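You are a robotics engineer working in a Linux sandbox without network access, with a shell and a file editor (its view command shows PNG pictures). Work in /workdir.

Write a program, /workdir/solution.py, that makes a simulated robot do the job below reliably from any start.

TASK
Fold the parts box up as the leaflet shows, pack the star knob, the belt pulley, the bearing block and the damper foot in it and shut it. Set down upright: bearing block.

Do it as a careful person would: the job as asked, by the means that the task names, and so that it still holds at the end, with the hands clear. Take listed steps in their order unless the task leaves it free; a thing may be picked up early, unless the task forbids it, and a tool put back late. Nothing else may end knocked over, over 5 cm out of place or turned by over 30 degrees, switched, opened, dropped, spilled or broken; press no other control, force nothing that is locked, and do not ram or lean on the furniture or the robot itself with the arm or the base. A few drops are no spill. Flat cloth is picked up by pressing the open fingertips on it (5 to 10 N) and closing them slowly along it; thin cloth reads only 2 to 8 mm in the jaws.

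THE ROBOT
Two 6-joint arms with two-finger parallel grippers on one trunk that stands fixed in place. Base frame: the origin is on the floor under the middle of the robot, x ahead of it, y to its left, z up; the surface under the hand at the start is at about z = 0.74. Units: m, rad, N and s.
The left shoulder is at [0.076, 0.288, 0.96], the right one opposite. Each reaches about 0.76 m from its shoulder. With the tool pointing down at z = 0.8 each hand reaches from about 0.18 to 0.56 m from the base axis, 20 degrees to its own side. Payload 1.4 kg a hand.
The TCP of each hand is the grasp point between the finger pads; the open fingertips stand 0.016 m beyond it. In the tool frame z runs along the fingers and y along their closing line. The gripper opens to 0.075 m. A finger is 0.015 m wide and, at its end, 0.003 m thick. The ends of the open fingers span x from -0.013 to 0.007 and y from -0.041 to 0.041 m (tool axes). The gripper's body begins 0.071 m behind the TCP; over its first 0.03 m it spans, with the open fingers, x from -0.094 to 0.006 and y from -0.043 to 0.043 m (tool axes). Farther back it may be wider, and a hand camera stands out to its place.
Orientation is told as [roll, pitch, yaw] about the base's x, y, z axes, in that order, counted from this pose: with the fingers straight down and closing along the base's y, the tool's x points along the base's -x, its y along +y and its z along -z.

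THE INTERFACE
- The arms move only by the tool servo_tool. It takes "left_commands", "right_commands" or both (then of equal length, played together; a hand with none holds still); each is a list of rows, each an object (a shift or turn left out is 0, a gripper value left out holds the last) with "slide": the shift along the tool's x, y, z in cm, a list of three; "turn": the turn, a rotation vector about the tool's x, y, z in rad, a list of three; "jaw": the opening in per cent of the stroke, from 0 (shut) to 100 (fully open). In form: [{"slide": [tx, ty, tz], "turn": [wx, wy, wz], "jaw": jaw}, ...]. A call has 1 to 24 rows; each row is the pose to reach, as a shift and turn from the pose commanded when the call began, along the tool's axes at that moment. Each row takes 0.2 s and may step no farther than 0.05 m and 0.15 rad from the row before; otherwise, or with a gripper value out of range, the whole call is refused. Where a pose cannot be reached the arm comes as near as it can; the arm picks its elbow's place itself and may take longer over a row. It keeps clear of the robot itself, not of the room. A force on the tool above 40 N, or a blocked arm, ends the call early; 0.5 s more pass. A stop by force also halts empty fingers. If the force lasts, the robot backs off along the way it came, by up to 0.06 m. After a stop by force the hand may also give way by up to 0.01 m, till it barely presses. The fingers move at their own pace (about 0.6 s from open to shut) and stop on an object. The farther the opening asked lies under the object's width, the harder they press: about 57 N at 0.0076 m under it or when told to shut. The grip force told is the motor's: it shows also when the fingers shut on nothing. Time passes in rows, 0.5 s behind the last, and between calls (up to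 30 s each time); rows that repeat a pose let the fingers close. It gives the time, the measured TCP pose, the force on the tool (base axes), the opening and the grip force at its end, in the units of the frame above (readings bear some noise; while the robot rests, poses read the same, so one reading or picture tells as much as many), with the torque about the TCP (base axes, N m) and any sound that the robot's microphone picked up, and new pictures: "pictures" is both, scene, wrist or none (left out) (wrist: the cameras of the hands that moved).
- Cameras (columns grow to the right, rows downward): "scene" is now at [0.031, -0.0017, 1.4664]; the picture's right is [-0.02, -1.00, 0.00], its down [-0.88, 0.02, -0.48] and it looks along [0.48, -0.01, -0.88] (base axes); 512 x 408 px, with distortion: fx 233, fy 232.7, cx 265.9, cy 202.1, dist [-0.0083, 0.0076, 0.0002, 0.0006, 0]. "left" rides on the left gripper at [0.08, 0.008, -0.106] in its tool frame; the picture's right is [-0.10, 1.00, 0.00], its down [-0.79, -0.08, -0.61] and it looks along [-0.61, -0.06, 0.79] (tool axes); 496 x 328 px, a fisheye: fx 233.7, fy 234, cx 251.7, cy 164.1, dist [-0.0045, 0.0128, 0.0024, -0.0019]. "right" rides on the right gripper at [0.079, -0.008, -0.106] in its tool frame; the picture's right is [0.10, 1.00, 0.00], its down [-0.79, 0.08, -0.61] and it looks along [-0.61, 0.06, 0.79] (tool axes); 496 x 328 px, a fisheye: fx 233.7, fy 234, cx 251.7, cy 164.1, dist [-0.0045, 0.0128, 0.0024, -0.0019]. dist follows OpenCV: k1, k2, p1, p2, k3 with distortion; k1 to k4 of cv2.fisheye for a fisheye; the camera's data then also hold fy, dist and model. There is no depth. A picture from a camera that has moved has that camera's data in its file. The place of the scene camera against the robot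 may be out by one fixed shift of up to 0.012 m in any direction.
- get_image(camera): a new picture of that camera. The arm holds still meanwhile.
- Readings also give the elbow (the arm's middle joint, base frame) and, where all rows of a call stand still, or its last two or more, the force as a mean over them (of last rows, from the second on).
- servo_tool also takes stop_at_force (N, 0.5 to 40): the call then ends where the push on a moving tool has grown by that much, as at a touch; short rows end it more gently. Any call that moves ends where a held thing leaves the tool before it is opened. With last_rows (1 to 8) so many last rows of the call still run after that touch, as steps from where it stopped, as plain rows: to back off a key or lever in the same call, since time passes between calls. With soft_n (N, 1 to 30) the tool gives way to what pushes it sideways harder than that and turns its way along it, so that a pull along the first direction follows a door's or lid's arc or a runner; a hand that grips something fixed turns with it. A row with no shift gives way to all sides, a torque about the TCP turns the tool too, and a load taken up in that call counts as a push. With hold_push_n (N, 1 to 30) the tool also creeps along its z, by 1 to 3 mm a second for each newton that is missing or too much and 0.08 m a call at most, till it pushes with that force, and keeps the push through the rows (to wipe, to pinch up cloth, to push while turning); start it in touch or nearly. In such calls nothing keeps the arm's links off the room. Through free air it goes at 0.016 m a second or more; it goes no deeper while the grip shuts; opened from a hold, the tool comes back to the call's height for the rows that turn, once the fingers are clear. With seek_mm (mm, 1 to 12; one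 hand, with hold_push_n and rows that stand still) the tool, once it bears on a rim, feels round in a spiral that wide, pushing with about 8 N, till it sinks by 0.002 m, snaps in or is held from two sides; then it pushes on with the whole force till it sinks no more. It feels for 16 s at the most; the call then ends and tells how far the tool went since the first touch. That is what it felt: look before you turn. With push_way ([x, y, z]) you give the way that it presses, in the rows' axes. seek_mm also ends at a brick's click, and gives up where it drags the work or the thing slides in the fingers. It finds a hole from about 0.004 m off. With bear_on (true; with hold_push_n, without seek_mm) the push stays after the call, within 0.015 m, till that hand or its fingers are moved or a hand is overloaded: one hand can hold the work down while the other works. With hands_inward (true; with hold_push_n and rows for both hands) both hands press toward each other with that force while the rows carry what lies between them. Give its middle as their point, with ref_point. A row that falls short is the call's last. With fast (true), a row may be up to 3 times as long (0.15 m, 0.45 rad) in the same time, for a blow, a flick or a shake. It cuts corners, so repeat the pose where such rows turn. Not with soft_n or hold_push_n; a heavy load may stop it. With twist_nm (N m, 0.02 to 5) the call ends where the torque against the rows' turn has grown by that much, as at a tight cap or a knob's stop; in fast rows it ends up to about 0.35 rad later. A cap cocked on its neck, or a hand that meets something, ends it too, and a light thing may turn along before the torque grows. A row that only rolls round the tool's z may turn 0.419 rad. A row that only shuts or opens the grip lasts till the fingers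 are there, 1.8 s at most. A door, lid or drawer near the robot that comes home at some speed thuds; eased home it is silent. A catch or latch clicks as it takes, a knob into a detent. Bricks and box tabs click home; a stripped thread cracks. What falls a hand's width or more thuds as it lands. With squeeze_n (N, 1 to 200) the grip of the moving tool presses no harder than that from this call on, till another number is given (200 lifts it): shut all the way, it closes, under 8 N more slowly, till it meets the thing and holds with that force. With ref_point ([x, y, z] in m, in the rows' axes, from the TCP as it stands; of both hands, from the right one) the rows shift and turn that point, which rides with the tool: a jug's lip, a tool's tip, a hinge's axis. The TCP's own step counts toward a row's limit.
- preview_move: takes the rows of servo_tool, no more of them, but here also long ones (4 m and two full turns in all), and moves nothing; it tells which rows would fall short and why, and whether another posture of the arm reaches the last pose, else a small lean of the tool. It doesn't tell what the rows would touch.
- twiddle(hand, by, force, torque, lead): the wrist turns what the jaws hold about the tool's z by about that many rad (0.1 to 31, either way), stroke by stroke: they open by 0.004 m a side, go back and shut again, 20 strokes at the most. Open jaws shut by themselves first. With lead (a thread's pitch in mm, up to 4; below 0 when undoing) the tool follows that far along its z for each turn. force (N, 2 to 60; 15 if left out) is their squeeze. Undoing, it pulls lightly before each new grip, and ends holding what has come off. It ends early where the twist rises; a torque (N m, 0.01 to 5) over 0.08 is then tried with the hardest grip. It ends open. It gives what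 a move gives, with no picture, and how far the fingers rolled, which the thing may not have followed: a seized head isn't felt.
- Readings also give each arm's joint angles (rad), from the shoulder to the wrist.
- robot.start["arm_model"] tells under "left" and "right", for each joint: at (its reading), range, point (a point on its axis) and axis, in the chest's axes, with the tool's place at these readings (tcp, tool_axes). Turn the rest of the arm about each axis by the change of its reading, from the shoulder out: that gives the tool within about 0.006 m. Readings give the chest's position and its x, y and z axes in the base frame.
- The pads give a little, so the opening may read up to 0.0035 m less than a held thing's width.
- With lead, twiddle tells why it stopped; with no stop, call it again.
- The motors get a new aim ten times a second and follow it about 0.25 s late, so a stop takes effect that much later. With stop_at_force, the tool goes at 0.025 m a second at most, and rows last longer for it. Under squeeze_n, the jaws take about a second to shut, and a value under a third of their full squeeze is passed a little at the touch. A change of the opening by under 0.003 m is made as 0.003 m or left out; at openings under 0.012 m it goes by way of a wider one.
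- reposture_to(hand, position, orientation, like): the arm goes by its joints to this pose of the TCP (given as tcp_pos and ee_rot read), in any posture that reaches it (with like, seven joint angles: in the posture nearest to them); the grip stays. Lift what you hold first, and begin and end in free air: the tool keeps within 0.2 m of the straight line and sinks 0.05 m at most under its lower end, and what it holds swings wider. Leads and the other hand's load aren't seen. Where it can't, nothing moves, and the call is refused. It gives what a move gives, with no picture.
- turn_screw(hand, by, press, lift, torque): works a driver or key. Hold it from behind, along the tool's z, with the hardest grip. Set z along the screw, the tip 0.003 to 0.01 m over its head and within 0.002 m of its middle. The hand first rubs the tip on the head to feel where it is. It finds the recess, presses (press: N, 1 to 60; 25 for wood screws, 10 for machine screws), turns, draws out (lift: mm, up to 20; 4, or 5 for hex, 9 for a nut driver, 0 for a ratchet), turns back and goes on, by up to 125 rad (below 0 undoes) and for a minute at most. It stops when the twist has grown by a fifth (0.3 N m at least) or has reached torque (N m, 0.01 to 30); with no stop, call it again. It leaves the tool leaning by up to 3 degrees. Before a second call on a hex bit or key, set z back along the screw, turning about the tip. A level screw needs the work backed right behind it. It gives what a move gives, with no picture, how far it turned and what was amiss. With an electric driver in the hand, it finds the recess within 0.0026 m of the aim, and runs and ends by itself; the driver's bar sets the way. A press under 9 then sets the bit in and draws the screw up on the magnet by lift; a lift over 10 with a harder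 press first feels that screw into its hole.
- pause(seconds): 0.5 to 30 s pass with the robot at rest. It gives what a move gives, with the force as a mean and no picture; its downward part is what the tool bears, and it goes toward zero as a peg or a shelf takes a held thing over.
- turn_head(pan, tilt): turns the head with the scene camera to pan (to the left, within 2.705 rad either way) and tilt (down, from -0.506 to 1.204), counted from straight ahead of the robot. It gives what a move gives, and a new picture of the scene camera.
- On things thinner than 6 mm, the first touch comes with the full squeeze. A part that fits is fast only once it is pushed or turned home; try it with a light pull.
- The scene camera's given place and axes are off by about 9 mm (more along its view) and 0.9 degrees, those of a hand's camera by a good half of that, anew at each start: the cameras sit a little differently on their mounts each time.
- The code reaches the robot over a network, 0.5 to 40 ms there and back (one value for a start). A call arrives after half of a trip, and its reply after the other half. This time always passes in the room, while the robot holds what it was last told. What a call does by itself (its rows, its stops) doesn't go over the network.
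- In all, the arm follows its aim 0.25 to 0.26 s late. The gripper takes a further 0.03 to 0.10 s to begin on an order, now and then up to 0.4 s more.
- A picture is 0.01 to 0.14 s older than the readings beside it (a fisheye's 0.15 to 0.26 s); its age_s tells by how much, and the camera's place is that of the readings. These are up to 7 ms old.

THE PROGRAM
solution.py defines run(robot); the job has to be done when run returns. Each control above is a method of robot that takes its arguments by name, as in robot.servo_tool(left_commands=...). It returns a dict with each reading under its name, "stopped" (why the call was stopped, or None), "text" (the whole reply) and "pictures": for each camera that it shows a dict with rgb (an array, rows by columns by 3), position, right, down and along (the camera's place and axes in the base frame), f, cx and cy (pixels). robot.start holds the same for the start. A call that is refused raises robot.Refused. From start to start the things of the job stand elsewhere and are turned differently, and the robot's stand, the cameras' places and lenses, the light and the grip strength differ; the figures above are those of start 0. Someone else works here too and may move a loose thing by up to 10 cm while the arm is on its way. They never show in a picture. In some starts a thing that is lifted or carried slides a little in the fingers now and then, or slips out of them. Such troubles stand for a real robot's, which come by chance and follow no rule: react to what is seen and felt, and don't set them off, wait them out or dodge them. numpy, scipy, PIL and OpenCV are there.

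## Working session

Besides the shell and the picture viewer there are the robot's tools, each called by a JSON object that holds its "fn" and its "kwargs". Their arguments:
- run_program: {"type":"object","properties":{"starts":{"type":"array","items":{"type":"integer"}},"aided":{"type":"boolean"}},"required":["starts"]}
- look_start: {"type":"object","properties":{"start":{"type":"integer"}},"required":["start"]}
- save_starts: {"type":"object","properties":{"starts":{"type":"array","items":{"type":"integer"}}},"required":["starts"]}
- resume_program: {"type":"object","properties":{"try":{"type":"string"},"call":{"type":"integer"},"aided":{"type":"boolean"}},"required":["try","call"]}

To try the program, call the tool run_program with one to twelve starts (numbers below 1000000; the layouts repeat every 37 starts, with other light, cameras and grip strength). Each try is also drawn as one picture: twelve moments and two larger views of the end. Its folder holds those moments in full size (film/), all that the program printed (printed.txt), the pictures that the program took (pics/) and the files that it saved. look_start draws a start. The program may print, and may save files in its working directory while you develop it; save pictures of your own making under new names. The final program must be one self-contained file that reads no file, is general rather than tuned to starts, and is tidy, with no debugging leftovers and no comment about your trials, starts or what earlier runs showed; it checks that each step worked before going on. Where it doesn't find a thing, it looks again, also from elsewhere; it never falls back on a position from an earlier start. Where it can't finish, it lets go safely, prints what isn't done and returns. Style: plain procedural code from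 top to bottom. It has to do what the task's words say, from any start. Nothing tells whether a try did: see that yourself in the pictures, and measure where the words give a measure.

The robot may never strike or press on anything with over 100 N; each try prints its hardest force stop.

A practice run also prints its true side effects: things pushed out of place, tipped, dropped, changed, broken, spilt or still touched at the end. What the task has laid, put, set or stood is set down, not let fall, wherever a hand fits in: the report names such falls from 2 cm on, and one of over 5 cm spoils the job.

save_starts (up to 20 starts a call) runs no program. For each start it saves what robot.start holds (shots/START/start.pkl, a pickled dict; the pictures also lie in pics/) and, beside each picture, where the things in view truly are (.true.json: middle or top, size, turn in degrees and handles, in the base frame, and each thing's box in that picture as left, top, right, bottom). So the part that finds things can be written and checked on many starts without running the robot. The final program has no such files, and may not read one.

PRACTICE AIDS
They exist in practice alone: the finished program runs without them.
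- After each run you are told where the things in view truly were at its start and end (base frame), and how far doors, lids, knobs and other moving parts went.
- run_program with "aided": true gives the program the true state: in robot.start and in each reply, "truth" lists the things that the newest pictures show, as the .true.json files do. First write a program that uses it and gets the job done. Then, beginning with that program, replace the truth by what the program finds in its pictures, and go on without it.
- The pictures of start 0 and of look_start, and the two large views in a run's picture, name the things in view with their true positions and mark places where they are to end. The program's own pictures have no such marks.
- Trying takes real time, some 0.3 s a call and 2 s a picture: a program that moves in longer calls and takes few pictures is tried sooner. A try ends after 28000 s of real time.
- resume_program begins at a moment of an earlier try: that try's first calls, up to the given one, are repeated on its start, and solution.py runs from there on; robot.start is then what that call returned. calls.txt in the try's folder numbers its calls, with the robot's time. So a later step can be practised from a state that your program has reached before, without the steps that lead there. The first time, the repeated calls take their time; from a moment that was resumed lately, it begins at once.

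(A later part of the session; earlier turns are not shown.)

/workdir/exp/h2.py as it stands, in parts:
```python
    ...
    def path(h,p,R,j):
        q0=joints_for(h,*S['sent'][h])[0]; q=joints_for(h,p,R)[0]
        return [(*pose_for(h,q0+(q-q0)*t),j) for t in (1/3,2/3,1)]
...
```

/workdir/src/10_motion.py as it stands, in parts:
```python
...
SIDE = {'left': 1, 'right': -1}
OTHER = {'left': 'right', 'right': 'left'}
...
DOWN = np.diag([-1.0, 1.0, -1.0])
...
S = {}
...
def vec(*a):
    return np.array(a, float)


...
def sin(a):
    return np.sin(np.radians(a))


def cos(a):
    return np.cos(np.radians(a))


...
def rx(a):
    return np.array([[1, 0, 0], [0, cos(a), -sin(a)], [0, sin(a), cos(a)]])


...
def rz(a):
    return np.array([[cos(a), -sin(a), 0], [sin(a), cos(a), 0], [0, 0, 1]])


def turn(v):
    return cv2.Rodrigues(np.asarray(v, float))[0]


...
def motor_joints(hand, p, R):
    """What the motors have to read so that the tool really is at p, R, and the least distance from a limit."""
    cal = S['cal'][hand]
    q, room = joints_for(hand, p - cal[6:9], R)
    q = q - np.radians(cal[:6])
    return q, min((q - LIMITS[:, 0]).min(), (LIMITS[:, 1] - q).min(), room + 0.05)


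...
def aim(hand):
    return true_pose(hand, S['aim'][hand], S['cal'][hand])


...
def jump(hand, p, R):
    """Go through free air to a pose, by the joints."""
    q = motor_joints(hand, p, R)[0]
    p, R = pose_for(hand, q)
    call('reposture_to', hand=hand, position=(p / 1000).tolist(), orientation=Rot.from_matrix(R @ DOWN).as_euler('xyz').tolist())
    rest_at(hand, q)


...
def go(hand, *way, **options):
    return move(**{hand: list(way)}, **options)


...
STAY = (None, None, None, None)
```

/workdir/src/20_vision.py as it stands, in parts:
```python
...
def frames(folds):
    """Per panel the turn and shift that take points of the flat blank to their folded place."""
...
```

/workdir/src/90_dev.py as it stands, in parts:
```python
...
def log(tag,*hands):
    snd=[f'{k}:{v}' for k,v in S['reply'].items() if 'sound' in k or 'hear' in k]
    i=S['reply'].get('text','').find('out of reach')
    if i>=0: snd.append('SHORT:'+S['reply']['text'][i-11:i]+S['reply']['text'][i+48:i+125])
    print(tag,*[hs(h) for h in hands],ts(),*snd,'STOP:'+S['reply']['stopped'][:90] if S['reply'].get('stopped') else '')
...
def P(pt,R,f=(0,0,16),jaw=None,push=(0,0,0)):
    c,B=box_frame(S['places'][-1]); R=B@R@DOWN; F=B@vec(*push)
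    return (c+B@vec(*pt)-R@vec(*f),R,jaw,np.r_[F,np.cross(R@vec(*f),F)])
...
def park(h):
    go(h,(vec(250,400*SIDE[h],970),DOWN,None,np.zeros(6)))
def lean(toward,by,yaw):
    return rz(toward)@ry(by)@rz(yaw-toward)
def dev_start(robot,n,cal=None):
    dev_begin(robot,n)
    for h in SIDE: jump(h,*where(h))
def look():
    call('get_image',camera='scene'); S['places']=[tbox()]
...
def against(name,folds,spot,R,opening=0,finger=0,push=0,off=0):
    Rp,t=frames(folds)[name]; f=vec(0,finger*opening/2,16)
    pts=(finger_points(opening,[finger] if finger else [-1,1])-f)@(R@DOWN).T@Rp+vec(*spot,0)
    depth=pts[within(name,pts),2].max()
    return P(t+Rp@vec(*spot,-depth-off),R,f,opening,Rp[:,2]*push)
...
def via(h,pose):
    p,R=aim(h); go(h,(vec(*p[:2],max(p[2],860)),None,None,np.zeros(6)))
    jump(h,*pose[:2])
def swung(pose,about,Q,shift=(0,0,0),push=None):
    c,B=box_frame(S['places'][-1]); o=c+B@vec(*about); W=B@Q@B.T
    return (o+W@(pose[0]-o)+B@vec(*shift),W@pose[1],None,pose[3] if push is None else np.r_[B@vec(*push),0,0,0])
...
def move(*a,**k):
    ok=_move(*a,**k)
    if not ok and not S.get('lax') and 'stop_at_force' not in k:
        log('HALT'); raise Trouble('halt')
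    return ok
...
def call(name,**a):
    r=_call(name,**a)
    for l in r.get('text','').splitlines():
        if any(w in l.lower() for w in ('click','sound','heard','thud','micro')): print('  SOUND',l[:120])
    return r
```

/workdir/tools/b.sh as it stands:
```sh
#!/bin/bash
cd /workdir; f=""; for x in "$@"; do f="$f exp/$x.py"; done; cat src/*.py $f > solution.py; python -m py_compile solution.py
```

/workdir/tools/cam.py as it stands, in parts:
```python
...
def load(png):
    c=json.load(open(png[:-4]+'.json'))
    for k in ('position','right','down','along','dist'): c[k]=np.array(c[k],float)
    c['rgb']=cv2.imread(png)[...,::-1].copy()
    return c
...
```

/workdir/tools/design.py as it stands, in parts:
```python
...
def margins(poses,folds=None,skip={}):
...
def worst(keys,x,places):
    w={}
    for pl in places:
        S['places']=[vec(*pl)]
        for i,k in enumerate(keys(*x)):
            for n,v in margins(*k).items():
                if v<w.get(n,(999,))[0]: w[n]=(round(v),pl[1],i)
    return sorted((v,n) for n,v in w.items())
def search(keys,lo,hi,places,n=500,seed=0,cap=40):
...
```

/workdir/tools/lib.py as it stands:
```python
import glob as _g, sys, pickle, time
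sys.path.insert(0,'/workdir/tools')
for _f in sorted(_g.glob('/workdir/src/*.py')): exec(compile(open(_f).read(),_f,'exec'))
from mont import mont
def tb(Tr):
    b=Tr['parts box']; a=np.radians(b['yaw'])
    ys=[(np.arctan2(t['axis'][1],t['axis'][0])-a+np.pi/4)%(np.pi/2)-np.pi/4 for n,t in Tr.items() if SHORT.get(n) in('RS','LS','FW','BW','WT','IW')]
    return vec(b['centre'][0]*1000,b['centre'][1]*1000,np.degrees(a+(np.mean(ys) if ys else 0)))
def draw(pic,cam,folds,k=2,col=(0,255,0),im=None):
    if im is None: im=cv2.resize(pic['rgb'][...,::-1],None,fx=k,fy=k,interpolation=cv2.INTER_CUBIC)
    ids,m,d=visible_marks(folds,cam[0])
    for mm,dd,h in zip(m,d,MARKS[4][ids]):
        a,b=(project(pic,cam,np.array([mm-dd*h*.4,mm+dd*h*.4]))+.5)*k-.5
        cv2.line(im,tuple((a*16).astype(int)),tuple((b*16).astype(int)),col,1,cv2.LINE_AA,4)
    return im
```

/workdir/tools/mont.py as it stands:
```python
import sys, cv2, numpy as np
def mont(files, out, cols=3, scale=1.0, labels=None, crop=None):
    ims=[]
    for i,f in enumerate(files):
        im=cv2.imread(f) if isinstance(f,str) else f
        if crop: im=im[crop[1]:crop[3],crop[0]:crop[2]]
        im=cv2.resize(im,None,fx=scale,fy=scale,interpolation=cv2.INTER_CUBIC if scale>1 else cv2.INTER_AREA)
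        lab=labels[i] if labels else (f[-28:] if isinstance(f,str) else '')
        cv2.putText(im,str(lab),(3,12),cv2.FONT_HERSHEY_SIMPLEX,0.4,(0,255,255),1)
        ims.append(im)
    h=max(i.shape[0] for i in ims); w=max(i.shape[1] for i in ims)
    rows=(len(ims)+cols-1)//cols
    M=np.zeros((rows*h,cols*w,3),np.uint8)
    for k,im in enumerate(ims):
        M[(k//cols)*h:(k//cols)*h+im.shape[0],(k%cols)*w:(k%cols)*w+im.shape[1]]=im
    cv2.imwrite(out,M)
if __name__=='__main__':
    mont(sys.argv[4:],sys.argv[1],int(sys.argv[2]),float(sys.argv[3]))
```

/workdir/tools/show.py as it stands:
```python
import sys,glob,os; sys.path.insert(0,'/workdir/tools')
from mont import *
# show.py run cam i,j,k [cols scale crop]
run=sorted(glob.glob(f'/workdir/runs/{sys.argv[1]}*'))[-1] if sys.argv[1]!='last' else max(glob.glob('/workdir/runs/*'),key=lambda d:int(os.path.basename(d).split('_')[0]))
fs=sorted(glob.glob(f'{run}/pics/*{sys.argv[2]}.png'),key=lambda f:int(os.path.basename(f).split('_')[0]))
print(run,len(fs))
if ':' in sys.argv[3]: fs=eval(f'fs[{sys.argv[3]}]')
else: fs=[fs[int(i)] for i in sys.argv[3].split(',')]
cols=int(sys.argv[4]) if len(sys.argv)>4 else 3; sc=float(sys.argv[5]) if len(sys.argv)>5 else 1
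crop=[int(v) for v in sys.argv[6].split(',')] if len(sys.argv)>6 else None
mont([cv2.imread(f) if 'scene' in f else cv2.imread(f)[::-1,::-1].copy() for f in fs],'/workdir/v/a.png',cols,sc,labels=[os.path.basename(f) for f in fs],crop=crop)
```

View /workdir/v/a.png

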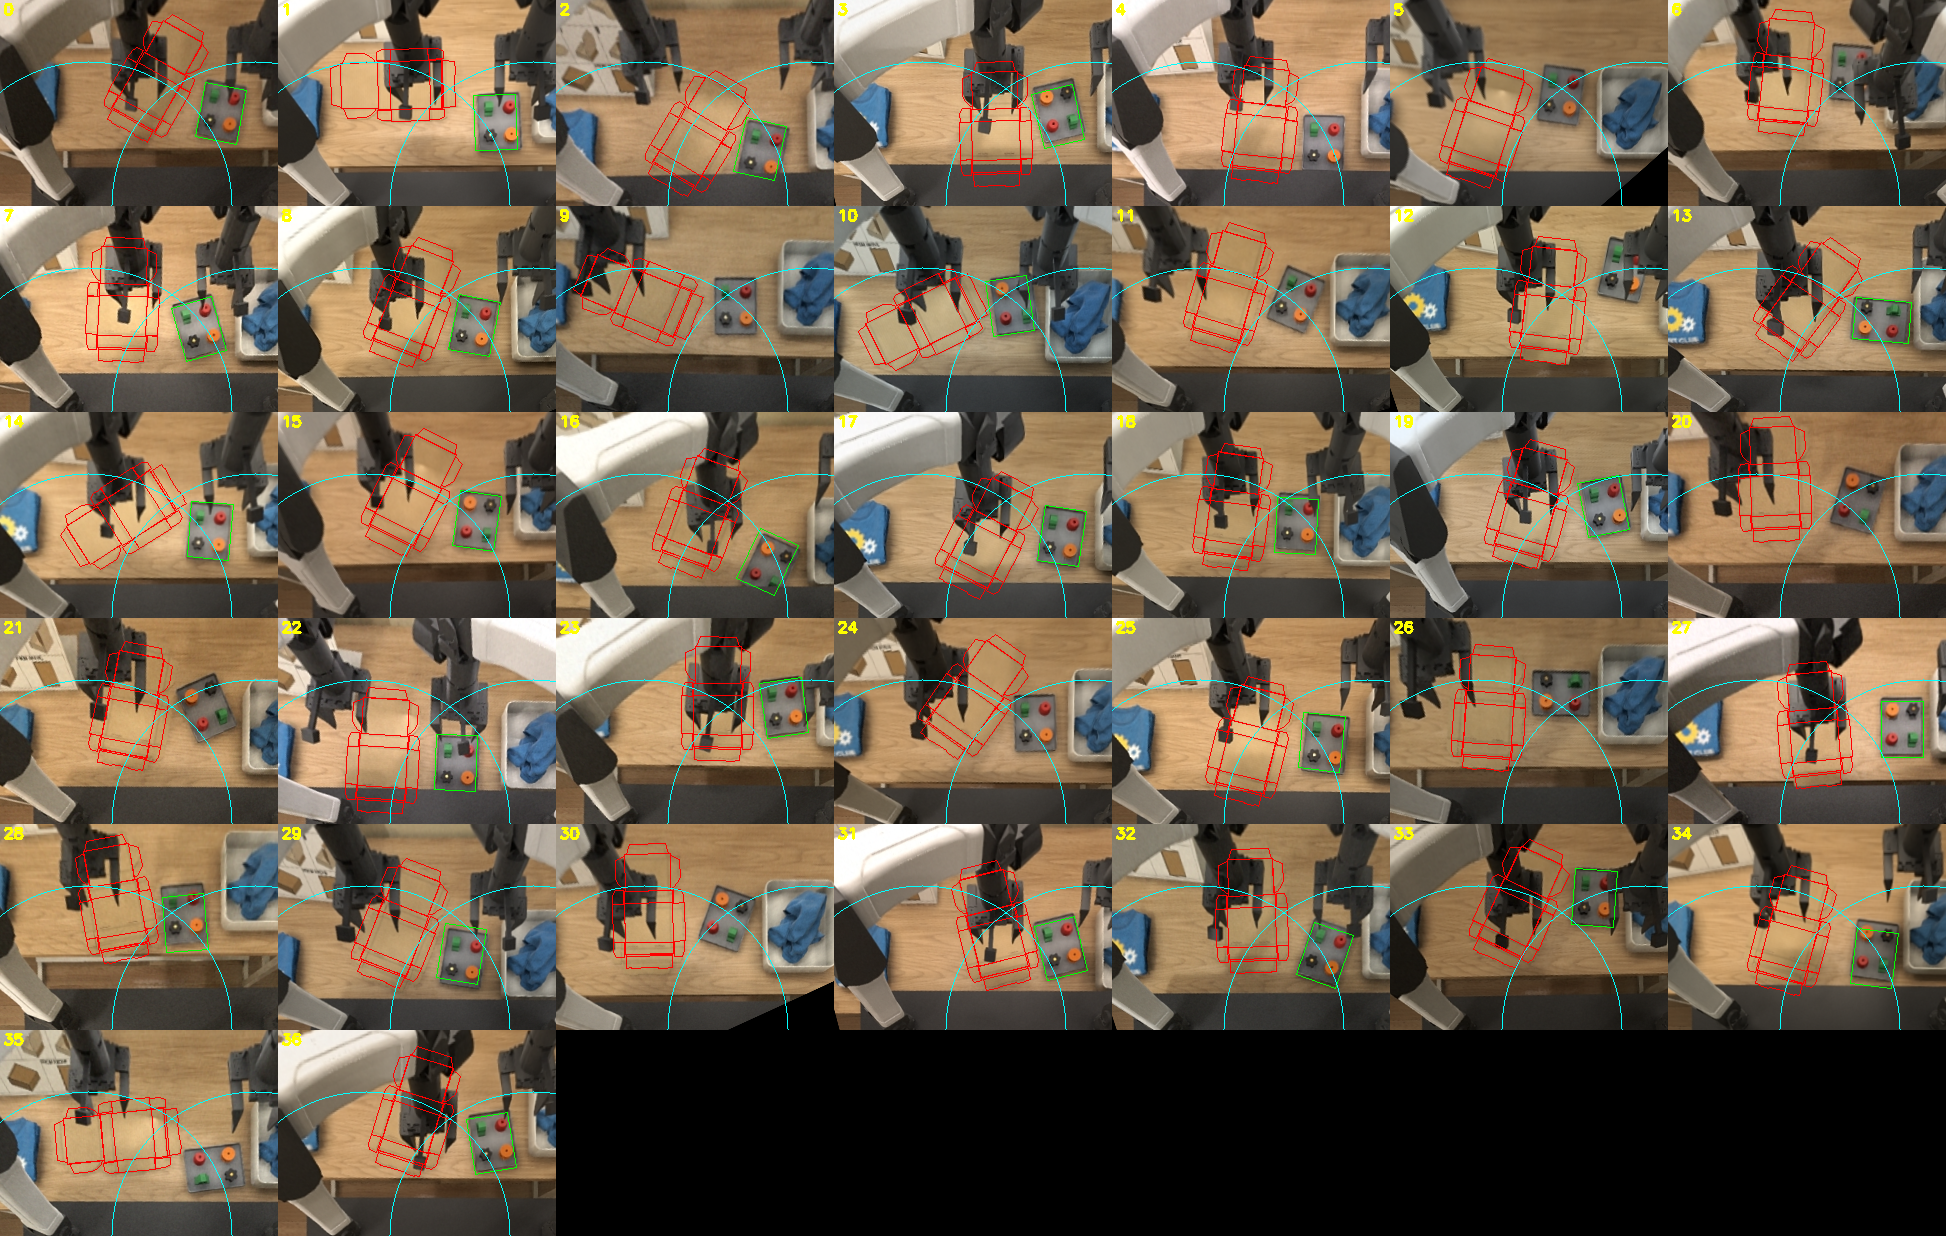

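```bash
cd /workdir; cat >> src/90_dev.py <<'E'
def grip(name,folds,spot,heading,flip,opening=None,off=0,cock=0):
    Rp,t=frames(folds)[name]; z=vec(cos(heading),sin(heading),0); y=vec(0,0,flip)
    return P(t+Rp@vec(*spot,1.5+off),Rp@np.stack([np.cross(y,z),y,z],1)@rx(cock)@DOWN,(0,0,0),opening)
E
cat > tools/d3.py <<'E'
from design import *
F={'left side':90,'right side':90,'left front ear':90,'right front ear':90,'front':90,'rim':90,'inner':90,'left back ear':90,'right back ear':90}
Y=lambda bx:[(bx,y,-90) for y in (40,140,240)]
for A in (90,75,60):
  for phi in (50,65,80):
    def keys():
        out=[]
        for a in (0,45,90,130):
            f={**F,'back':A,'left wing':a}
            out.append(({'right':grip('right wing',f,(104,200),-90-phi,-1,4),'left':grip('left wing',f,(-104,200),-90+phi,1,4)},f,{'right':['right wing'],'left':['left wing']}))
        return out
    def keys2():
        out=[]
        for a in (0,45,90,130):
            f={**F,'back':A,'left wing':78,'right wing':a}
            out.append(({'right':grip('right wing',f,(104,200),-90-phi,-1,4),'left':grip('flap',f,(-30,270),-90+30,1,4)},f,{'right':['right wing'],'left':['flap']}))
        return out
    print(A,phi,worst(keys,(),Y(370))[:4]); print('     ',worst(keys2,(),Y(370))[:4])
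E
cd tools; python d3.py
```

```text
90 50 [((-126, 240, 2), 'lq6'), ((-52, 240, 0), 'rq6'), ((-4, 40, 3), 'l:lid'), ((4, 240, 0), 'lq4')]
      [((-131, 140, 1), 'rq6'), ((-128, 240, 3), 'rreach'), ((-34, 240, 3), 'rq4'), ((-4, 40, 3), 'arms')]
90 65 [((-129, 240, 2), 'lq6'), ((-72, 240, 0), 'rq6'), ((-27, 240, 0), 'lq4'), ((-4, 40, 3), 'l:lid')]
      [((-147, 240, 3), 'rreach'), ((-132, 140, 1), 'rq6'), ((-54, 240, 3), 'rq4'), ((-4, 40, 3), 'r:lid')]
90 80 [((-132, 240, 2), 'lq6'), ((-106, 240, 0), 'rq6'), ((-74, 240, 0), 'lq4'), ((-35, 240, 2), 'lplate')]
      [((-174, 240, 3), 'rreach'), ((-133, 140, 1), 'rq6'), ((-96, 240, 3), 'rq4'), ((-6, 40, 2), 'rplate')]
75 50 [((-126, 240, 2), 'lq6'), ((-55, 240, 3), 'rq6'), ((-43, 240, 0), 'lq4'), ((-4, 40, 3), 'l:lid')]
      [((-154, 240, 3), 'rreach'), ((-132, 140, 1), 'rq6'), ((-41, 240, 3), 'lq4'), ((-37, 240, 3), 'rq4')]
75 65 [((-127, 240, 2), 'lq6'), ((-86, 240, 0), 'rq6'), ((-69, 240, 0), 'lq4'), ((-10, 240, 0), 'lreach')]
      [((-158, 240, 3), 'rreach'), ((-125, 40, 1), 'rq6'), ((-44, 240, 3), 'rq4'), ((-41, 240, 3), 'lq4')]
75 80 [((-132, 240, 3), 'rq6'), ((-129, 240, 2), 'lq6'), ((-111, 240, 0), 'lq4'), ((-20, 240, 0), 'lreach')]
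      [((-166, 240, 3), 'rreach'), ((-132, 240, 0), 'rq6'), ((-62, 240, 3), 'rq4'), ((-41, 240, 3), 'lq4')]
60 50 [((-127, 240, 2), 'lq6'), ((-81, 240, 0), 'lq4'), ((-55, 240, 0), 'lreach'), ((-54, 240, 3), 'rq6')]
      [((-190, 240, 3), 'rreach'), ((-131, 140, 1), 'rq6'), ((-82, 240, 3), 'lreach'), ((-79, 240, 0), 'lq4')]
60 65 [((-127, 240, 2), 'lq6'), ((-99, 240, 0), 'rq6'), ((-93, 240, 0), 'lq4'), ((-51, 240, 0), 'lreach')]
      [((-182, 240, 3), 'rreach'), ((-129, 40, 1), 'rq6'), ((-82, 240, 3), 'lreach'), ((-79, 240, 0), 'lq4')]
60 80 [((-130, 140, 3), 'rq6'), ((-128, 240, 2), 'lq6'), ((-113, 240, 0), 'lq4'), ((-47, 240, 0), 'lreach')]
      [((-175, 240, 3), 'rreach'), ((-130, 140, 0), 'rq6'), ((-82, 240, 3), 'lreach'), ((-79, 240, 0), 'lq4')]
```

```bash
cd /workdir; cat > tools/d3.py <<'E'
from design import *
F={'left side':90,'right side':90,'left front ear':90,'right front ear':90,'front':90,'rim':90,'inner':90,'left back ear':90,'right back ear':90}
for A in (100,90,75):
  for phi in (35,50,65):
    def keys():
        out=[]
        for a in (0,45,90,130):
            f={**F,'back':min(A,90),'lid':max(A-90,0),'left wing':a}
            out.append(({'right':grip('right wing',f,(104,205),-90-phi,1,4),'left':grip('left wing',f,(-104,205),-90+phi,-1,4)},f,{'right':['right wing'],'left':['left wing']}))
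        return out
    def keys2():
        out=[]
        for a in (0,45,90,130):
            f={**F,'back':min(A,90),'lid':max(A-90,0),'left wing':78,'right wing':a}
            out.append(({'right':grip('right wing',f,(104,205),-90-phi,1,4),'left':grip('flap',f,(-30,270),-90+30,-1,4)},f,{'right':['right wing'],'left':['flap']}))
        return out
    for k in (keys,keys2):
      print(A,phi,*[' | '+' '.join(f'{n}{v[0]}@{v[2]}' for v,n in worst(k,(),[(370,y,-90)])[:3]) for y in (40,140,240)])
E
cd tools; python d3.py
```

```text
100 35  | l:lid-16@2 l:flap-16@3 r:lid-11@0  | l:lid-16@2 l:flap-16@3 r:lid-11@0  | l:lid-16@2 l:flap-16@3 r:lid-11@0
100 35  | arms-34@3 r:lid-16@2 r:flap-16@3  | arms-34@3 r:lid-16@2 r:flap-16@3  | rreach-81@3 arms-34@3 rq4-21@3
100 50  | l:lid-16@3 r:lid3@0 arms8@3  | l:lid-16@3 r:lid3@0 lq623@0  | lq6-24@0 l:lid-16@3 r:lid3@0
100 50  | arms-31@3 r:lid-16@3 l:lid18@3  | arms-18@3 r:lid-16@3 rq4-7@3  | rreach-101@3 rq4-40@3 r:lid-16@3
100 65  | l:lid-11@3 arms-3@3 r:lid7@0  | lq6-12@0 l:lid-11@3 r:lid7@0  | lq6-65@0 l:lid-11@3 r:lid7@0
100 65  | arms-14@3 r:lid-11@3 rq61@3  | rq4-63@3 rreach-33@3 r:lid-11@3  | rreach-132@3 rq4-77@3 r:lid-11@3
90 35  | l:lid-16@2 l:flap-16@3 r:lid-11@0  | l:lid-16@2 l:flap-16@3 r:lid-11@0  | l:lid-16@2 l:flap-16@3 r:lid-11@0
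90 35  | arms-34@3 r:lid-16@2 r:flap-16@3  | arms-30@3 rq4-23@3 rreach-23@3  | rreach-107@3 rq4-26@3 arms-20@3
90 50  | l:lid-16@3 r:lid3@0 arms14@3  | l:lid-16@3 r:lid3@0 lq626@0  | l:lid-16@3 lq6-15@0 r:lid3@0
90 50  | arms-27@3 r:lid-16@3 l:lid18@3  | rq4-30@3 rreach-28@3 arms-23@3  | rreach-119@3 rq4-38@3 r:lid-16@3
90 65  | l:lid-11@3 arms-3@3 r:lid7@0  | l:lid-11@3 lq6-5@0 r:lid7@0  | lq6-49@0 l:lid-11@3 r:lid7@0
90 65  | arms-23@3 r:lid-11@3 l:lid18@3  | rq4-48@3 rreach-41@3 arms-15@3  | rreach-137@3 rq4-60@3 r:lid-11@3
75 35  | l:lid-16@2 l:flap-16@3 r:lid-11@0  | rreach-22@3 l:lid-16@2 l:flap-16@3  | rreach-70@3 lq4-31@0 l:lid-16@2
75 35  | lq4-36@3 lreach-34@0 arms-22@3  | rreach-81@3 lq4-52@0 arms-39@3  | rreach-158@3 lq4-65@3 rq4-34@3
75 50  | l:lid-16@3 r:lid3@0 arms23@3  | l:lid-16@3 lq4-10@0 r:lid3@0  | lq4-52@0 rreach-21@0 l:lid-16@3
75 50  | lq4-36@3 lreach-34@0 arms-33@3  | rreach-76@3 lq4-52@0 rq4-33@3  | rreach-159@3 lq4-65@3 rq4-38@3
75 65  | l:lid-11@3 arms4@3 r:lid7@0  | lq4-25@0 l:lid-11@3 r:lid7@0  | lq4-95@0 lreach-15@0 l:lid-11@3
75 65  | lq4-36@3 lreach-34@0 arms-26@3  | rreach-73@3 lq4-52@0 rq4-38@3  | rreach-163@3 lq4-65@3 rq4-47@3
```

```bash
cd /workdir; cat > tools/d2.py <<'E'
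from design import *
F={'left side':90,'right side':90,'left front ear':90,'right front ear':90,'front':90,'rim':90,'inner':90}
s=int(sys.argv[1]); w='right' if s>0 else 'left'
h=OTHER[w]; name=w+' back ear'
def keys(t0,b0,y0,t1,b1,dy,hx,hy,tw,by,hyaw):
    H=P((hx,hy,3),lean(tw,by,hyaw),jaw=0); out=[]
    for a in (-15,45,100,155):
        t=(a+15)/170; R=turn(np.radians([t0+(t1-t0)*t,b0+(b1-b0)*t,0]))@rz(y0+dy*t)
        f={**F,name:a}; out.append(({h:H,w:against(name,f,(s*110,68.2+36),R,off=1)},f,{w:[name]}))
    return out
for seed in (0,1):
    search(keys,(-35,-35,-180,-35,-35,-90,-55,-30,-270,0,-180),(35,35,180,35,35,90,55,40,90,45,360),[(370,90,-90)],900,seed)
E
cd tools; time (python d2.py 1 > /tmp/a & python d2.py -1 > /tmp/b; wait); cat /tmp/a /tmp/b
```

```text
[  -2.   33.  156.   34.   24.   35.  -27.   40. -199.   26.   86.] [((12, 90, 3), 'arms'), ((21, 90, 3), 'r:right side'), ((31, 90, 0), 'ltable'), ((33, 90, 3), 'l:left side')]
[  33.   10.  125.   24.   26.   15.  -46.  -10. -136.   22.    3.] [((11, 90, 3), 'arms'), ((17, 90, 3), 'r:right side'), ((36, 90, 3), 'rtable'), ((47, 90, 0), 'l:left side')]
[   9.   16.   20.  -11.    9.   -7.   41.  -13. -114.   29.   66.] [((9, 90, 2), 'arms'), ((29, 90, 3), 'r:inner'), ((31, 90, 3), 'rtable'), ((33, 90, 0), 'l:left side')]
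[ 15. -11.  80. -22. -24. -86.  31.   8. -25.  28. 220.] [((19, 90, 3), 'arms'), ((21, 90, 3), 'l:left side'), ((25, 90, 3), 'r:right side'), ((35, 90, 3), 'lq4')]
real	0m28.776s
user	0m56.309s
sys	0m0.100s
```

```bash
cd /workdir; cat > tools/d4.py <<'E'
from design import *
F={'left side':90,'right side':90,'left front ear':90,'right front ear':90,'front':90,'rim':90,'inner':90}
s=int(sys.argv[1]); w='right' if s>0 else 'left'
h=OTHER[w]; name=w+' back ear'
def keys(t0,b0,y0,t1,b1,dy,hy,by):
    H=P((-86.5*s,hy,26),rx(by)@rz(90),(0,0,0),jaw=3); out=[]
    for a in (-15,45,100,155):
        t=(a+15)/170; R=turn(np.radians([t0+(t1-t0)*t,b0+(b1-b0)*t,0]))@rz(y0+dy*t)
        f={**F,name:a}; out.append(({h:H,w:against(name,f,(s*110,68.2+36),R,off=1)},f,{w:[name],h:[h+' side']}))
    return out
for seed in (0,1):
    search(keys,(-35,-35,-180,-35,-35,-90,-40,-30),(35,35,180,35,35,90,40,40),[(370,y,-90) for y in (50,150,240)],700,seed)
E
cd tools; time (python d4.py 1 > /tmp/a & python d4.py -1 > /tmp/b; wait); cat /tmp/a /tmp/b
```

```text
[ 23.  34. 180.  17.  34.   7. -20.  16.] [((15, 240, 3), 'r:right side'), ((23, 240, 2), 'rreach'), ((26, 240, 0), 'rtable'), ((29, 240, 3), 'arms')]
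[ 21.  33.  71.  35.  17.   3. -38.  -6.] [((17, 240, 3), 'r:right side'), ((26, 240, 2), 'rreach'), ((28, 240, 3), 'arms'), ((35, 50, 3), 'rtable')]
[  4. -23.  84.   2.  -7. -12. -16.  34.] [((25, 240, 3), 'arms'), ((27, 240, 3), 'l:left side'), ((28, 240, 3), 'rtable'), ((29, 240, 3), 'rplate')]
[ -2.  -5.  18.   3.  -9.  50. -13.  34.] [((25, 240, 3), 'l:left side'), ((26, 240, 2), 'arms'), ((28, 240, 3), 'rtable'), ((29, 240, 3), 'rreach')]
real	1m3.757s
user	2m4.964s
sys	0m0.064s
```

```bash
cd /workdir; cat > exp/k0.py <<'E'
def side_grip(h,Y,by):
    R=rx(by)@rz(90); s=-SIDE[h]
    return lambda up=0,jaw=0:P((86.5*s,Y-up*.2,26+up),R,(0,0,0),jaw)
def take(h,at):
    via(h,at(80,26)); go(h,at(60,26),at(0,26),step=15)
    go(h,at(0,0),STAY,STAY,STAY,squeeze_n=40)
def leave(h,at):
    go(h,(None,None,26,None),STAY,STAY,at(70,26))
def back_ear(s,top=150):
    w='right' if s>0 else 'left'; name=w+' back ear'
    R=turn(np.radians([25,28,0] if s>0 else [3,-15,0]))@rz(78)
    def arc(a,push=1,off=0,up=0):
        p=against(name,{w+' side':89,name:a},(s*108,68.2+38),R,push=push*1.0,off=off)
        return (p[0]+[0,0,up],*p[1:])
    via(w,arc(-15,0,10,70)); go(w,arc(-15,0,10))
    go(w,*[arc(a) for a in np.linspace(-15,top,22)],step=10,pictures='wrist'); log(top,w)
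    call('pause',seconds=6)
    go(w,*[arc(a,0) for a in range(top,70,-15)],arc(70,0,0,70),step=15)
    look(); log('ear done')
E
cat > exp/k1.py <<'E'
def run(robot):
    dev_start(robot,32); look()
    at=side_grip('right',-15,30); take('right',at)
    S['places']=[vec(370,90,-90)]
    go('right',at(),STAY,step=15); look(); log('moved','right')
    back_ear(-1); park('left'); leave('right',at); park('right'); look()
    at=side_grip('left',-30,10); take('left',at)
    back_ear(1)
E
tools/b.sh k0 k1; tail -3 runs/044_start32/calls.txt | cut -c1-150
```

```text
111 214.1 s servo_tool
112 215.9 s servo_tool
113 215.9 s get_image
```

{"fn": "resume_program", "kwargs": {"try": "044_start32", "call": 113, "aided": true}}

```text
start 32: the program ran to its end; ended at 275 s after 31 calls; force stops 0; side effects: order box left side is still touched; picture: runs/045_start32/film.png
truly, at the start (base frame, m): parts box middle [0.428, 0.115, 0.741], turned -88.0 degrees; star knob middle [0.292, -0.097, 0.756], turned -109.0 degrees; parts box inside top [0.43, 0.115, 0.743], turned -88.0 degrees; belt pulley middle [0.269, -0.165, 0.755], turned -109.0 degrees; bearing block middle [0.385, -0.129, 0.758], turned -19.0 degrees; damper foot middle [0.362, -0.197, 0.756], turned -109.0 degrees; order tray middle [0.328, -0.147, 0.747], turned -109.0 degrees; parts box wall top middle [0.31, 0.111, 0.741], turned to -0.0 degrees (shut 90.0, open 0.0); parts box front wall middle [0.335, 0.112, 0.741], turned to -0.0 degrees (shut 90.0, open 0.0); parts box inner wall middle [0.285, 0.111, 0.741], turned to 0.0 degrees (shut 90.0, open 0.0); parts box right front ear middle [0.336, 0.004, 0.741], turned to -0.0 degrees (shut 90.0, open 0.0); parts box left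 front ear middle [0.33, 0.22, 0.741], turned to -0.0 degrees (shut 90.0, open 0.0); parts box right side middle [0.431, 0.007, 0.741], turned to 0.0 degrees (shut 90.0, open 0.0); parts box left side middle [0.425, 0.223, 0.741], turned to 0.0 degrees (shut 90.0, open 0.0); parts box back wall middle [0.521, 0.117, 0.741], turned to -0.0 degrees (shut 90.0, open 0.0); parts box right back ear middle [0.523, 0.009, 0.741], turned to 0.0 degrees (shut 90.0, open 0.0)
truly, at the end (base frame, m): parts box middle [0.372, 0.096, 0.742], turned -89.0 degrees; star knob middle [0.292, -0.097, 0.756], turned -109.0 degrees; parts box inside top [0.374, 0.096, 0.743], turned -89.0 degrees; belt pulley middle [0.269, -0.165, 0.755], turned -109.0 degrees; bearing block middle [0.385, -0.129, 0.758], turned -19.0 degrees; damper foot middle [0.362, -0.197, 0.756], turned -109.0 degrees; parts box left side middle [0.371, 0.182, 0.763], turned to 90.2 degrees (shut 90.0, open 0.0); parts box left front ear middle [0.303, 0.154, 0.763], turned to 89.5 degrees (shut 90.0, open 0.0); parts box right back ear middle [0.444, 0.035, 0.763], turned to 85.1 degrees (shut 90.0, open 0.0); parts box inner wall middle [0.308, 0.095, 0.763], turned to 90.0 degrees (shut 90.0, open 0.0); parts box front wall middle [0.301, 0.095, 0.763], turned to 89.3 degrees (shut 90.0, open 0.0); parts box wall top middle [0.304, 0.095, 0.785], turned to 89.1 degrees (shut 90.0, open 0.0); parts box left back ear middle [0.441, 0.159, 0.763], turned to 86.0 degrees (shut 90.0, open 0.0); parts box right side middle [0.374, 0.01, 0.763], turned to 89.9 degrees (shut 90.0, open 0.0); parts box back wall middle [0.466, 0.098, 0.741], turned to 0.0 degrees (shut 90.0, open 0.0); parts box right lid wing middle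 [0.558, 0.001, 0.742], turned to 0.0 degrees (shut 90.0, open 0.0)
truly, parts that move: parts box wall top turns from 90 (shut) to 0 (open) degrees: -0 at the start, -0 to 89.1 on the way, 89.1 at the end; parts box front wall turns from 90 (shut) to 0 (open) degrees: -0 at the start, -0 to 89.5 on the way, 89.3 at the end; parts box inner wall turns from 90 (shut) to 0 (open) degrees: 0 at the start, 0 to 103.2 on the way, 90 at the end; parts box right front ear turns from 90 (shut) to 0 (open) degrees: -0 at the start, -0 to 89.5 on the way, 89.5 at the end; parts box left front ear turns from 90 (shut) to 0 (open) degrees: -0 at the start, -0 to 89.5 on the way, 89.5 at the end; parts box right side turns from 90 (shut) to 0 (open) degrees: 0 at the start, 0 to 89.9 on the way, 89.9 at the end; parts box left side turns from 90 (shut) to 0 (open) degrees: 0 at the start, 0 to 90.2 on the way, 90.2 at the end; parts box back wall turns from 90 (shut) to 0 (open) degrees: -0 at the start, -0.5 to -0 on the way, 0 at the end
moved r e[-1.  -0.4 -0.2] F[ 0  1 -1] g2 [376 96 -89] RS90 LS89 RFE90 LFE90 RBE-11 FW89 WT89 IW90 BW-0 
150 l e[-3.   2.6 -0.7] F[2 4 0] g0 [373 94 -88] RS90 LS89 RFE90 LFE90 RBE-11 LBE146 FW89 WT89 IW90 
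ear done [374 95 -88] RS90 LS89 RFE90 RBE-11 LBE86 FW89 WT89 IW90 
150 r e[-2.2  5.   3.8] F[-1  3  1] g0 [372 97 -89] RS90 LS90 LFE90 RBE145 LBE86 FW89 WT89 IW90 
ear done [372 96 -89] RS90 LS90 LFE90 RBE85 LBE86 FW89 WT89 IW90
```

```bash
cd /workdir; cat > tools/d5.py <<'E'
from design import *
F={'left side':90,'right side':90,'left front ear':90,'right front ear':90,'front':90,'rim':90,'inner':90,'left back ear':90,'right back ear':90}
def show(tag,keys): print(tag,*[' | '+' '.join(f'{n}{v[0]}@{v[2]}' for v,n in worst(keys,(),[(370,y,-90)])[:3]) for y in (40,96,140,240)])
for hd in (-190,-175,-160):
    def keys():
        L=P((-86.5,-30,26),rx(10)@rz(90),(0,0,0),jaw=3); out=[]
        for t,A in ((30,0),(15,35),(0,70),(0,90)):
            G=grip('right wing',{**F,'back':A},(104,200),hd,1,4)
            out.append(({h:swung(p,(0,-73,0),rx(t)) for h,p in (('left',L),('right',G))},))
        return out
    show(hd,keys)
    def keys2():
        out=[]
        for a in (0,45,90,115):
            f={**F,'back':90,'left wing':70,'right wing':a}
            out.append(({'right':grip('right wing',f,(104,200),hd,1,4),'left':grip('flap',f,(-40,270),-90+35,-1,4)},f,{'right':['right wing'],'left':['flap']}))
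        return out
    show('  rw',keys2)
for hd in (-90,-70,-55):
  for flip in (1,-1):
    def keys3():
        out=[]
        for b,l,a in ((90,0,0),(80,0,45),(65,0,90),(55,0,135)):
            f={**F,'back':b,'lid':l,'left wing':70,'right wing':70,'flap':a}
            out.append(({'left':grip('flap',f,(-30,270),hd,flip,4)},f,{'left':['flap']}))
        return out
    show(('flap',hd,flip),keys3)
E
cd tools; python d5.py
```

```text
-190  | rq4-99@3 rtable-20@2 lplate-9@0  | rq4-64@3 rtable-20@2 lplate-9@0  | rq4-45@3 rtable-20@2 lplate-9@0  | rtable-20@2 rq4-11@3 lplate-9@0
  rw  | rq4-115@3 r:right front ear-13@2 rtable-13@3  | rq4-121@3 r:right front ear-13@2 rtable-13@3  | rq4-115@3 r:right front ear-13@2 rtable-13@3  | rq4-275@3 rreach-102@3 rplate-38@3
-175  | lplate-9@0 rq5-5@0 rtable8@2  | lplate-9@0 rq56@0 rtable8@2  | lplate-9@0 rtable8@2 rq515@0  | lplate-9@0 rreach2@0 rtable8@2
  rw  | r:inner-14@3 rq4-10@1 r:right side-2@2  | r:inner-14@3 r:right side-2@2 rq5-2@3  | r:inner-14@3 rq5-4@3 r:right side-2@2  | rreach-97@3 rq4-57@3 r:inner-14@3
-160  | rreach-91@0 rq4-68@0 lplate-9@0  | rreach-75@0 rq4-21@0 lplate-9@0  | rreach-58@0 lplate-9@0 rq56@0  | rreach-57@0 lplate-9@0 rq515@0
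  rw  | arms-6@3 r:lid-1@3 l:lid18@3  | arms-6@3 r:lid-1@3 l:lid18@3  | arms-6@3 r:lid-1@3 l:lid18@3  | rreach-66@3 rq4-9@3 r:lid-1@3
('flap', -90, 1)  | lq4-53@3 l:left wing-16@3 lq6-7@1  | lq4-63@3 l:left wing-16@3 lq67@1  | lq4-69@3 l:left wing-16@3 lq620@1  | lq4-74@3 l:left wing-16@3 l:lid22@2
('flap', -90, -1)  | lq4-34@3 l:lid-2@3 lreach0@0  | lq4-47@3 l:lid-2@3 lreach27@0  | lq4-55@3 l:lid-2@3 ltable32@3  | lq4-70@3 l:lid-2@3 ltable33@3
('flap', -70, 1)  | lq4-48@3 l:left wing-16@3 lq66@0  | lq4-56@3 l:left wing-16@3 l:lid11@0  | lq4-60@3 l:left wing-16@3 l:lid11@0  | lq4-60@3 l:left wing-16@3 l:lid11@0
('flap', -70, -1)  | lq4-44@3 l:lid-5@3 ltable34@3  | lq4-56@3 l:lid-5@3 ltable34@3  | lq4-65@3 l:lid-5@3 ltable34@3  | lq4-76@3 l:lid-5@3 ltable33@3
('flap', -55, 1)  | lq4-38@3 l:left wing-16@3 l:lid6@0  | lq4-44@3 l:left wing-16@3 l:lid6@0  | lq4-47@3 l:left wing-16@3 l:lid6@0  | lq4-47@3 l:left wing-16@3 l:lid6@0
('flap', -55, -1)  | lq4-47@3 l:lid-6@3 ltable38@3  | lq4-58@3 l:lid-6@3 ltable37@3  | lq4-65@3 l:lid-6@3 ltable36@3  | lq4-72@3 l:lid-6@3 ltable34@3
```

```bash
cd /workdir; cat > exp/k2.py <<'E'
def wing_grip(s,f,jaw=None,hd=80,out=0): 
    return grip(('right' if s>0 else 'left')+' wing',f,(s*(104+out*sin(hd)),200+out*cos(hd)),-90-s*hd,s,jaw)
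def raise_lid():
    L=(*aim('left'),0,np.zeros(6)); pitch=lambda p,t:swung(p,(0,-73,0),rx(t))[:2]+p[2:]
    go('left',pitch(L,25),STAY,step=15)
    via('right',pitch(wing_grip(1,{},50,80,60),25))
    go('right',pitch(wing_grip(1,{},50,80,50),25),pitch(wing_grip(1,{},50),25),step=15,pictures='both'); log('at','right')
    S['lax']=True
    go('right',(None,None,0,None),STAY,STAY,STAY,squeeze_n=40); log('grip','right')
    steps=[(25,0),(25,10),(22,25),(15,40),(5,60),(0,75),(0,90),(0,90)]
    move(left=[pitch(L,t) for t,A in steps],right=[pitch(wing_grip(1,{'back':A},0),t) for t,A in steps],step=15,pictures='both'); log('up','left','right')
    call('pause',seconds=4)
    go('left',(None,None,26,None),STAY,STAY); go('left',(L[0]+[-20,20,90],None,None,None),pictures='both'); log('left off','right')
def left_wing(top=125):
    f=lambda a:{'back':90,'left wing':a}
    jump('left',*wing_grip(-1,f(0),30,68,60)[:2])
    go('left',wing_grip(-1,f(0),30,68,50),wing_grip(-1,f(0),30,68),step=15,pictures='both'); log('at','left')
    go('left',(None,None,0,None),STAY,STAY,STAY,squeeze_n=40); log('grip','left')
    go('left',*[wing_grip(-1,f(a),0,68) for a in np.linspace(0,top,10)],STAY,step=15,pictures='both'); log('swung','left','right')
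    call('pause',seconds=5)
    go('left',*[wing_grip(-1,f(a),0,68) for a in np.linspace(top,70,4)],wing_grip(-1,f(70),20,68),STAY,wing_grip(-1,f(70),20,68,50),step=15,pictures='both'); log('left wing done')
def run(robot):
    dev_start(robot,32); look()
    S['jaw']['left']=0
    park('right'); raise_lid(); left_wing()
E
tools/b.sh k0 k2; tail -1 runs/045_start32/calls.txt | cut -c1-150
```

```text
144 275.1 s get_image
```

{"fn": "resume_program", "kwargs": {"try": "045_start32", "call": 144, "aided": true}}

```text
start 32: the program crashed; ended at 287 s after 8 calls; force stops 1, the hardest at 40 N; side effects: order box right dust is still touched; order box left side is still touched; picture: runs/046_start32/film.png
truly, at the start (base frame, m): parts box middle [0.428, 0.115, 0.741], turned -88.0 degrees; star knob middle [0.292, -0.097, 0.756], turned -109.0 degrees; parts box inside top [0.43, 0.115, 0.743], turned -88.0 degrees; belt pulley middle [0.269, -0.165, 0.755], turned -109.0 degrees; bearing block middle [0.385, -0.129, 0.758], turned -19.0 degrees; damper foot middle [0.362, -0.197, 0.756], turned -109.0 degrees; order tray middle [0.328, -0.147, 0.747], turned -109.0 degrees; parts box wall top middle [0.31, 0.111, 0.741], turned to -0.0 degrees (shut 90.0, open 0.0); parts box front wall middle [0.335, 0.112, 0.741], turned to -0.0 degrees (shut 90.0, open 0.0); parts box inner wall middle [0.285, 0.111, 0.741], turned to 0.0 degrees (shut 90.0, open 0.0); parts box right front ear middle [0.336, 0.004, 0.741], turned to -0.0 degrees (shut 90.0, open 0.0); parts box left front ear middle [0.33, 0.22, 0.741], turned to -0.0 degrees (shut 90.0, open 0.0); parts box right side middle [0.431, 0.007, 0.741], turned to 0.0 degrees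 (shut 90.0, open 0.0); parts box left side middle [0.425, 0.223, 0.741], turned to 0.0 degrees (shut 90.0, open 0.0); parts box back wall middle [0.521, 0.117, 0.741], turned to -0.0 degrees (shut 90.0, open 0.0); parts box right back ear middle [0.523, 0.009, 0.741], turned to 0.0 degrees (shut 90.0, open 0.0)
truly, at the end (base frame, m): parts box middle [0.364, 0.097, 0.772], turned -89.0 degrees; star knob middle [0.292, -0.097, 0.756], turned -109.0 degrees; parts box inside top [0.365, 0.097, 0.774], turned -89.0 degrees; belt pulley middle [0.269, -0.165, 0.755], turned -109.0 degrees; bearing block middle [0.385, -0.129, 0.758], turned -19.0 degrees; damper foot middle [0.362, -0.197, 0.756], turned -109.0 degrees; parts box left side middle [0.354, 0.183, 0.792], turned to 90.2 degrees (shut 90.0, open 0.0); parts box right lid wing middle [0.533, 0.001, 0.847], turned to 0.0 degrees (shut 90.0, open 0.0); parts box inner wall middle [0.296, 0.096, 0.765], turned to 90.0 degrees (shut 90.0, open 0.0); parts box front wall middle [0.29, 0.096, 0.761], turned to 89.3 degrees (shut 90.0, open 0.0); parts box wall top middle [0.284, 0.096, 0.782], turned to 89.1 degrees (shut 90.0, open 0.0); parts box left back ear middle [0.418, 0.16, 0.821], turned to 86.0 degrees (shut 90.0, open 0.0); parts box right back ear middle [0.42, 0.035, 0.82], turned to 85.1 degrees (shut 90.0, open 0.0); parts box lid middle [0.529, 0.099, 0.846], turned to -0.0 degrees (shut 90.0, open 0.0); parts box back wall middle [0.449, 0.098, 0.81], turned to -0.8 degrees (shut 90.0, open 0.0); parts box lid flap middle [0.606, 0.1, 0.88], turned to 0.0 degrees (shut 90.0, open 0.0)
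truly, parts that move: parts box wall top turns from 90 (shut) to 0 (open) degrees: -0 at the start, -0 to 89.1 on the way, 89.1 at the end; parts box front wall turns from 90 (shut) to 0 (open) degrees: -0 at the start, -0 to 89.3 on the way, 89.3 at the end; parts box inner wall turns from 90 (shut) to 0 (open) degrees: 0 at the start, 0 to 90 on the way, 90 at the end; parts box right front ear turns from 90 (shut) to 0 (open) degrees: -0 at the start, -0 to -0 on the way, -0 at the end; parts box left front ear turns from 90 (shut) to 0 (open) degrees: -0 at the start, -0 to -0 on the way, -0 at the end; parts box right side turns from 90 (shut) to 0 (open) degrees: 0 at the start, 0 to 89.9 on the way, 89.9 at the end; parts box left side turns from 90 (shut) to 0 (open) degrees: 0 at the start, 0 to 90.2 on the way, 90.2 at the end; parts box back wall turns from 90 (shut) to 0 (open) degrees: -0 at the start, -0.8 to -0 on the way, -0.8 at the end
HALT [364 97 -89 z772 t25] LS90 RBE85 LBE86 FW89 WT89 IW90 BW-1 STOP:stopped in row 8 (right hand): the force on the tool passed its limit at 40 N (the reading
Traceback (most recent call last):
  File "solution.py", line 707, in run
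    park('right'); raise_lid(); left_wing()
                   ~~~~~~~~~^^
  File "solution.py", line 689, in raise_lid
    go('right',pitch(wing_grip(1,{},50,80,50),25),pitch(wing_grip(1,{},50),25),step=15,pictures='both'); log('at','right')
    ~~^^^^^^^^^^^^^^^^^^^^^^^^^^^^^^^^^^^^^^^^^^^^^^^^^^^^^^^^^^^^^^^^^^^^^^^^^^^^^^^^^^^^^^^^^^^^^^^^^
  File "solution.py", line 216, in go
    return move(**{hand: list(way)}, **options)
  File "solution.py", line 653, in move
    log('HALT'); raise Trouble('halt')
                 ^^^^^^^^^^^^^^^^^^^^^
<run_path>.Trouble: halt
```

```bash
cd /workdir; ls runs/046_start32 runs/046_start32/film runs/046_start32/pics | head -50; python tools/show.py last scene -1 1 2; cat > /tmp/t.py <<'E'
import sys; sys.path.insert(0,'/workdir/tools')
from design import *
exec(open('/workdir/exp/k2.py').read())
S['cal'],S['err']=pickle.load(open('v/cal32.pkl','rb'))
S['places']=[vec(372,96,-89)]
for out in (60,50,25,0):
    p=swung(wing_grip(1,{},50,80,out),(0,-73,0),rx(25))
    q,room=motor_joints('right',*p[:2]); print(p[0],np.degrees(q),room, margins({'right':(*p[:2],50)}))
E
python /tmp/t.py
```

```text
runs/046_start32:
calls.txt
film
film.png
pics
printed.txt
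solution.py

runs/046_start32/film:
00_216s.png
01_228s.png
02_228s.png
03_240s.png
04_253s.png
05_272s.png
06_272s.png
07_275s.png
08_277s.png
09_287s.png
10_287s.png
11_287s.png

runs/046_start32/pics:
184_scene.json
184_scene.png
187_scene.json
187_scene.png
192_right.json
192_right.png
192_scene.json
192_scene.png
/workdir/runs/046_start32 3
[558.  -63.9 861.1] [  9.9  89.1  14.2  97.3   4.6 -51.4] -0.5883972090164218 {'rq4': np.float64(-35.37807137246451), 'rreach': np.float64(-81.4817703076368), 'rplate': np.float64(72.4156870760448), 'rtable': np.float64(47.530889945907006)}
[556.3 -54.  860.4] [ 10.9  88.6  14.2  85.4   4.2 -39.1] -0.4356699453466763 {'rq4': np.float64(-11.915805953180673), 'rreach': np.float64(-66.37698957289501), 'rplate': np.float64(73.10753716301295), 'rtable': np.float64(46.797021035906596)}
[551.9 -29.5 858.6] [13.4 89.2 14.2 52.   4.5 -6.1] -0.019515996029379035 {'rq5': np.float64(-5.023999711038335), 'rreach': np.float64(-24.7898197793113), 'rplate': np.float64(71.45556229885383), 'rtable': np.float64(44.96234876090557)}
[547.6  -5.  856.7] [15.9 77.1 43.3 11.7  5.8 17.3] 0.06681063082704332 {'rq5': np.float64(-2.309154206061443), 'rreach': np.float64(-0.9358235999633848), 'rplate': np.float64(93.91972078450439), 'rtable': np.float64(43.12767648590466)}
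```

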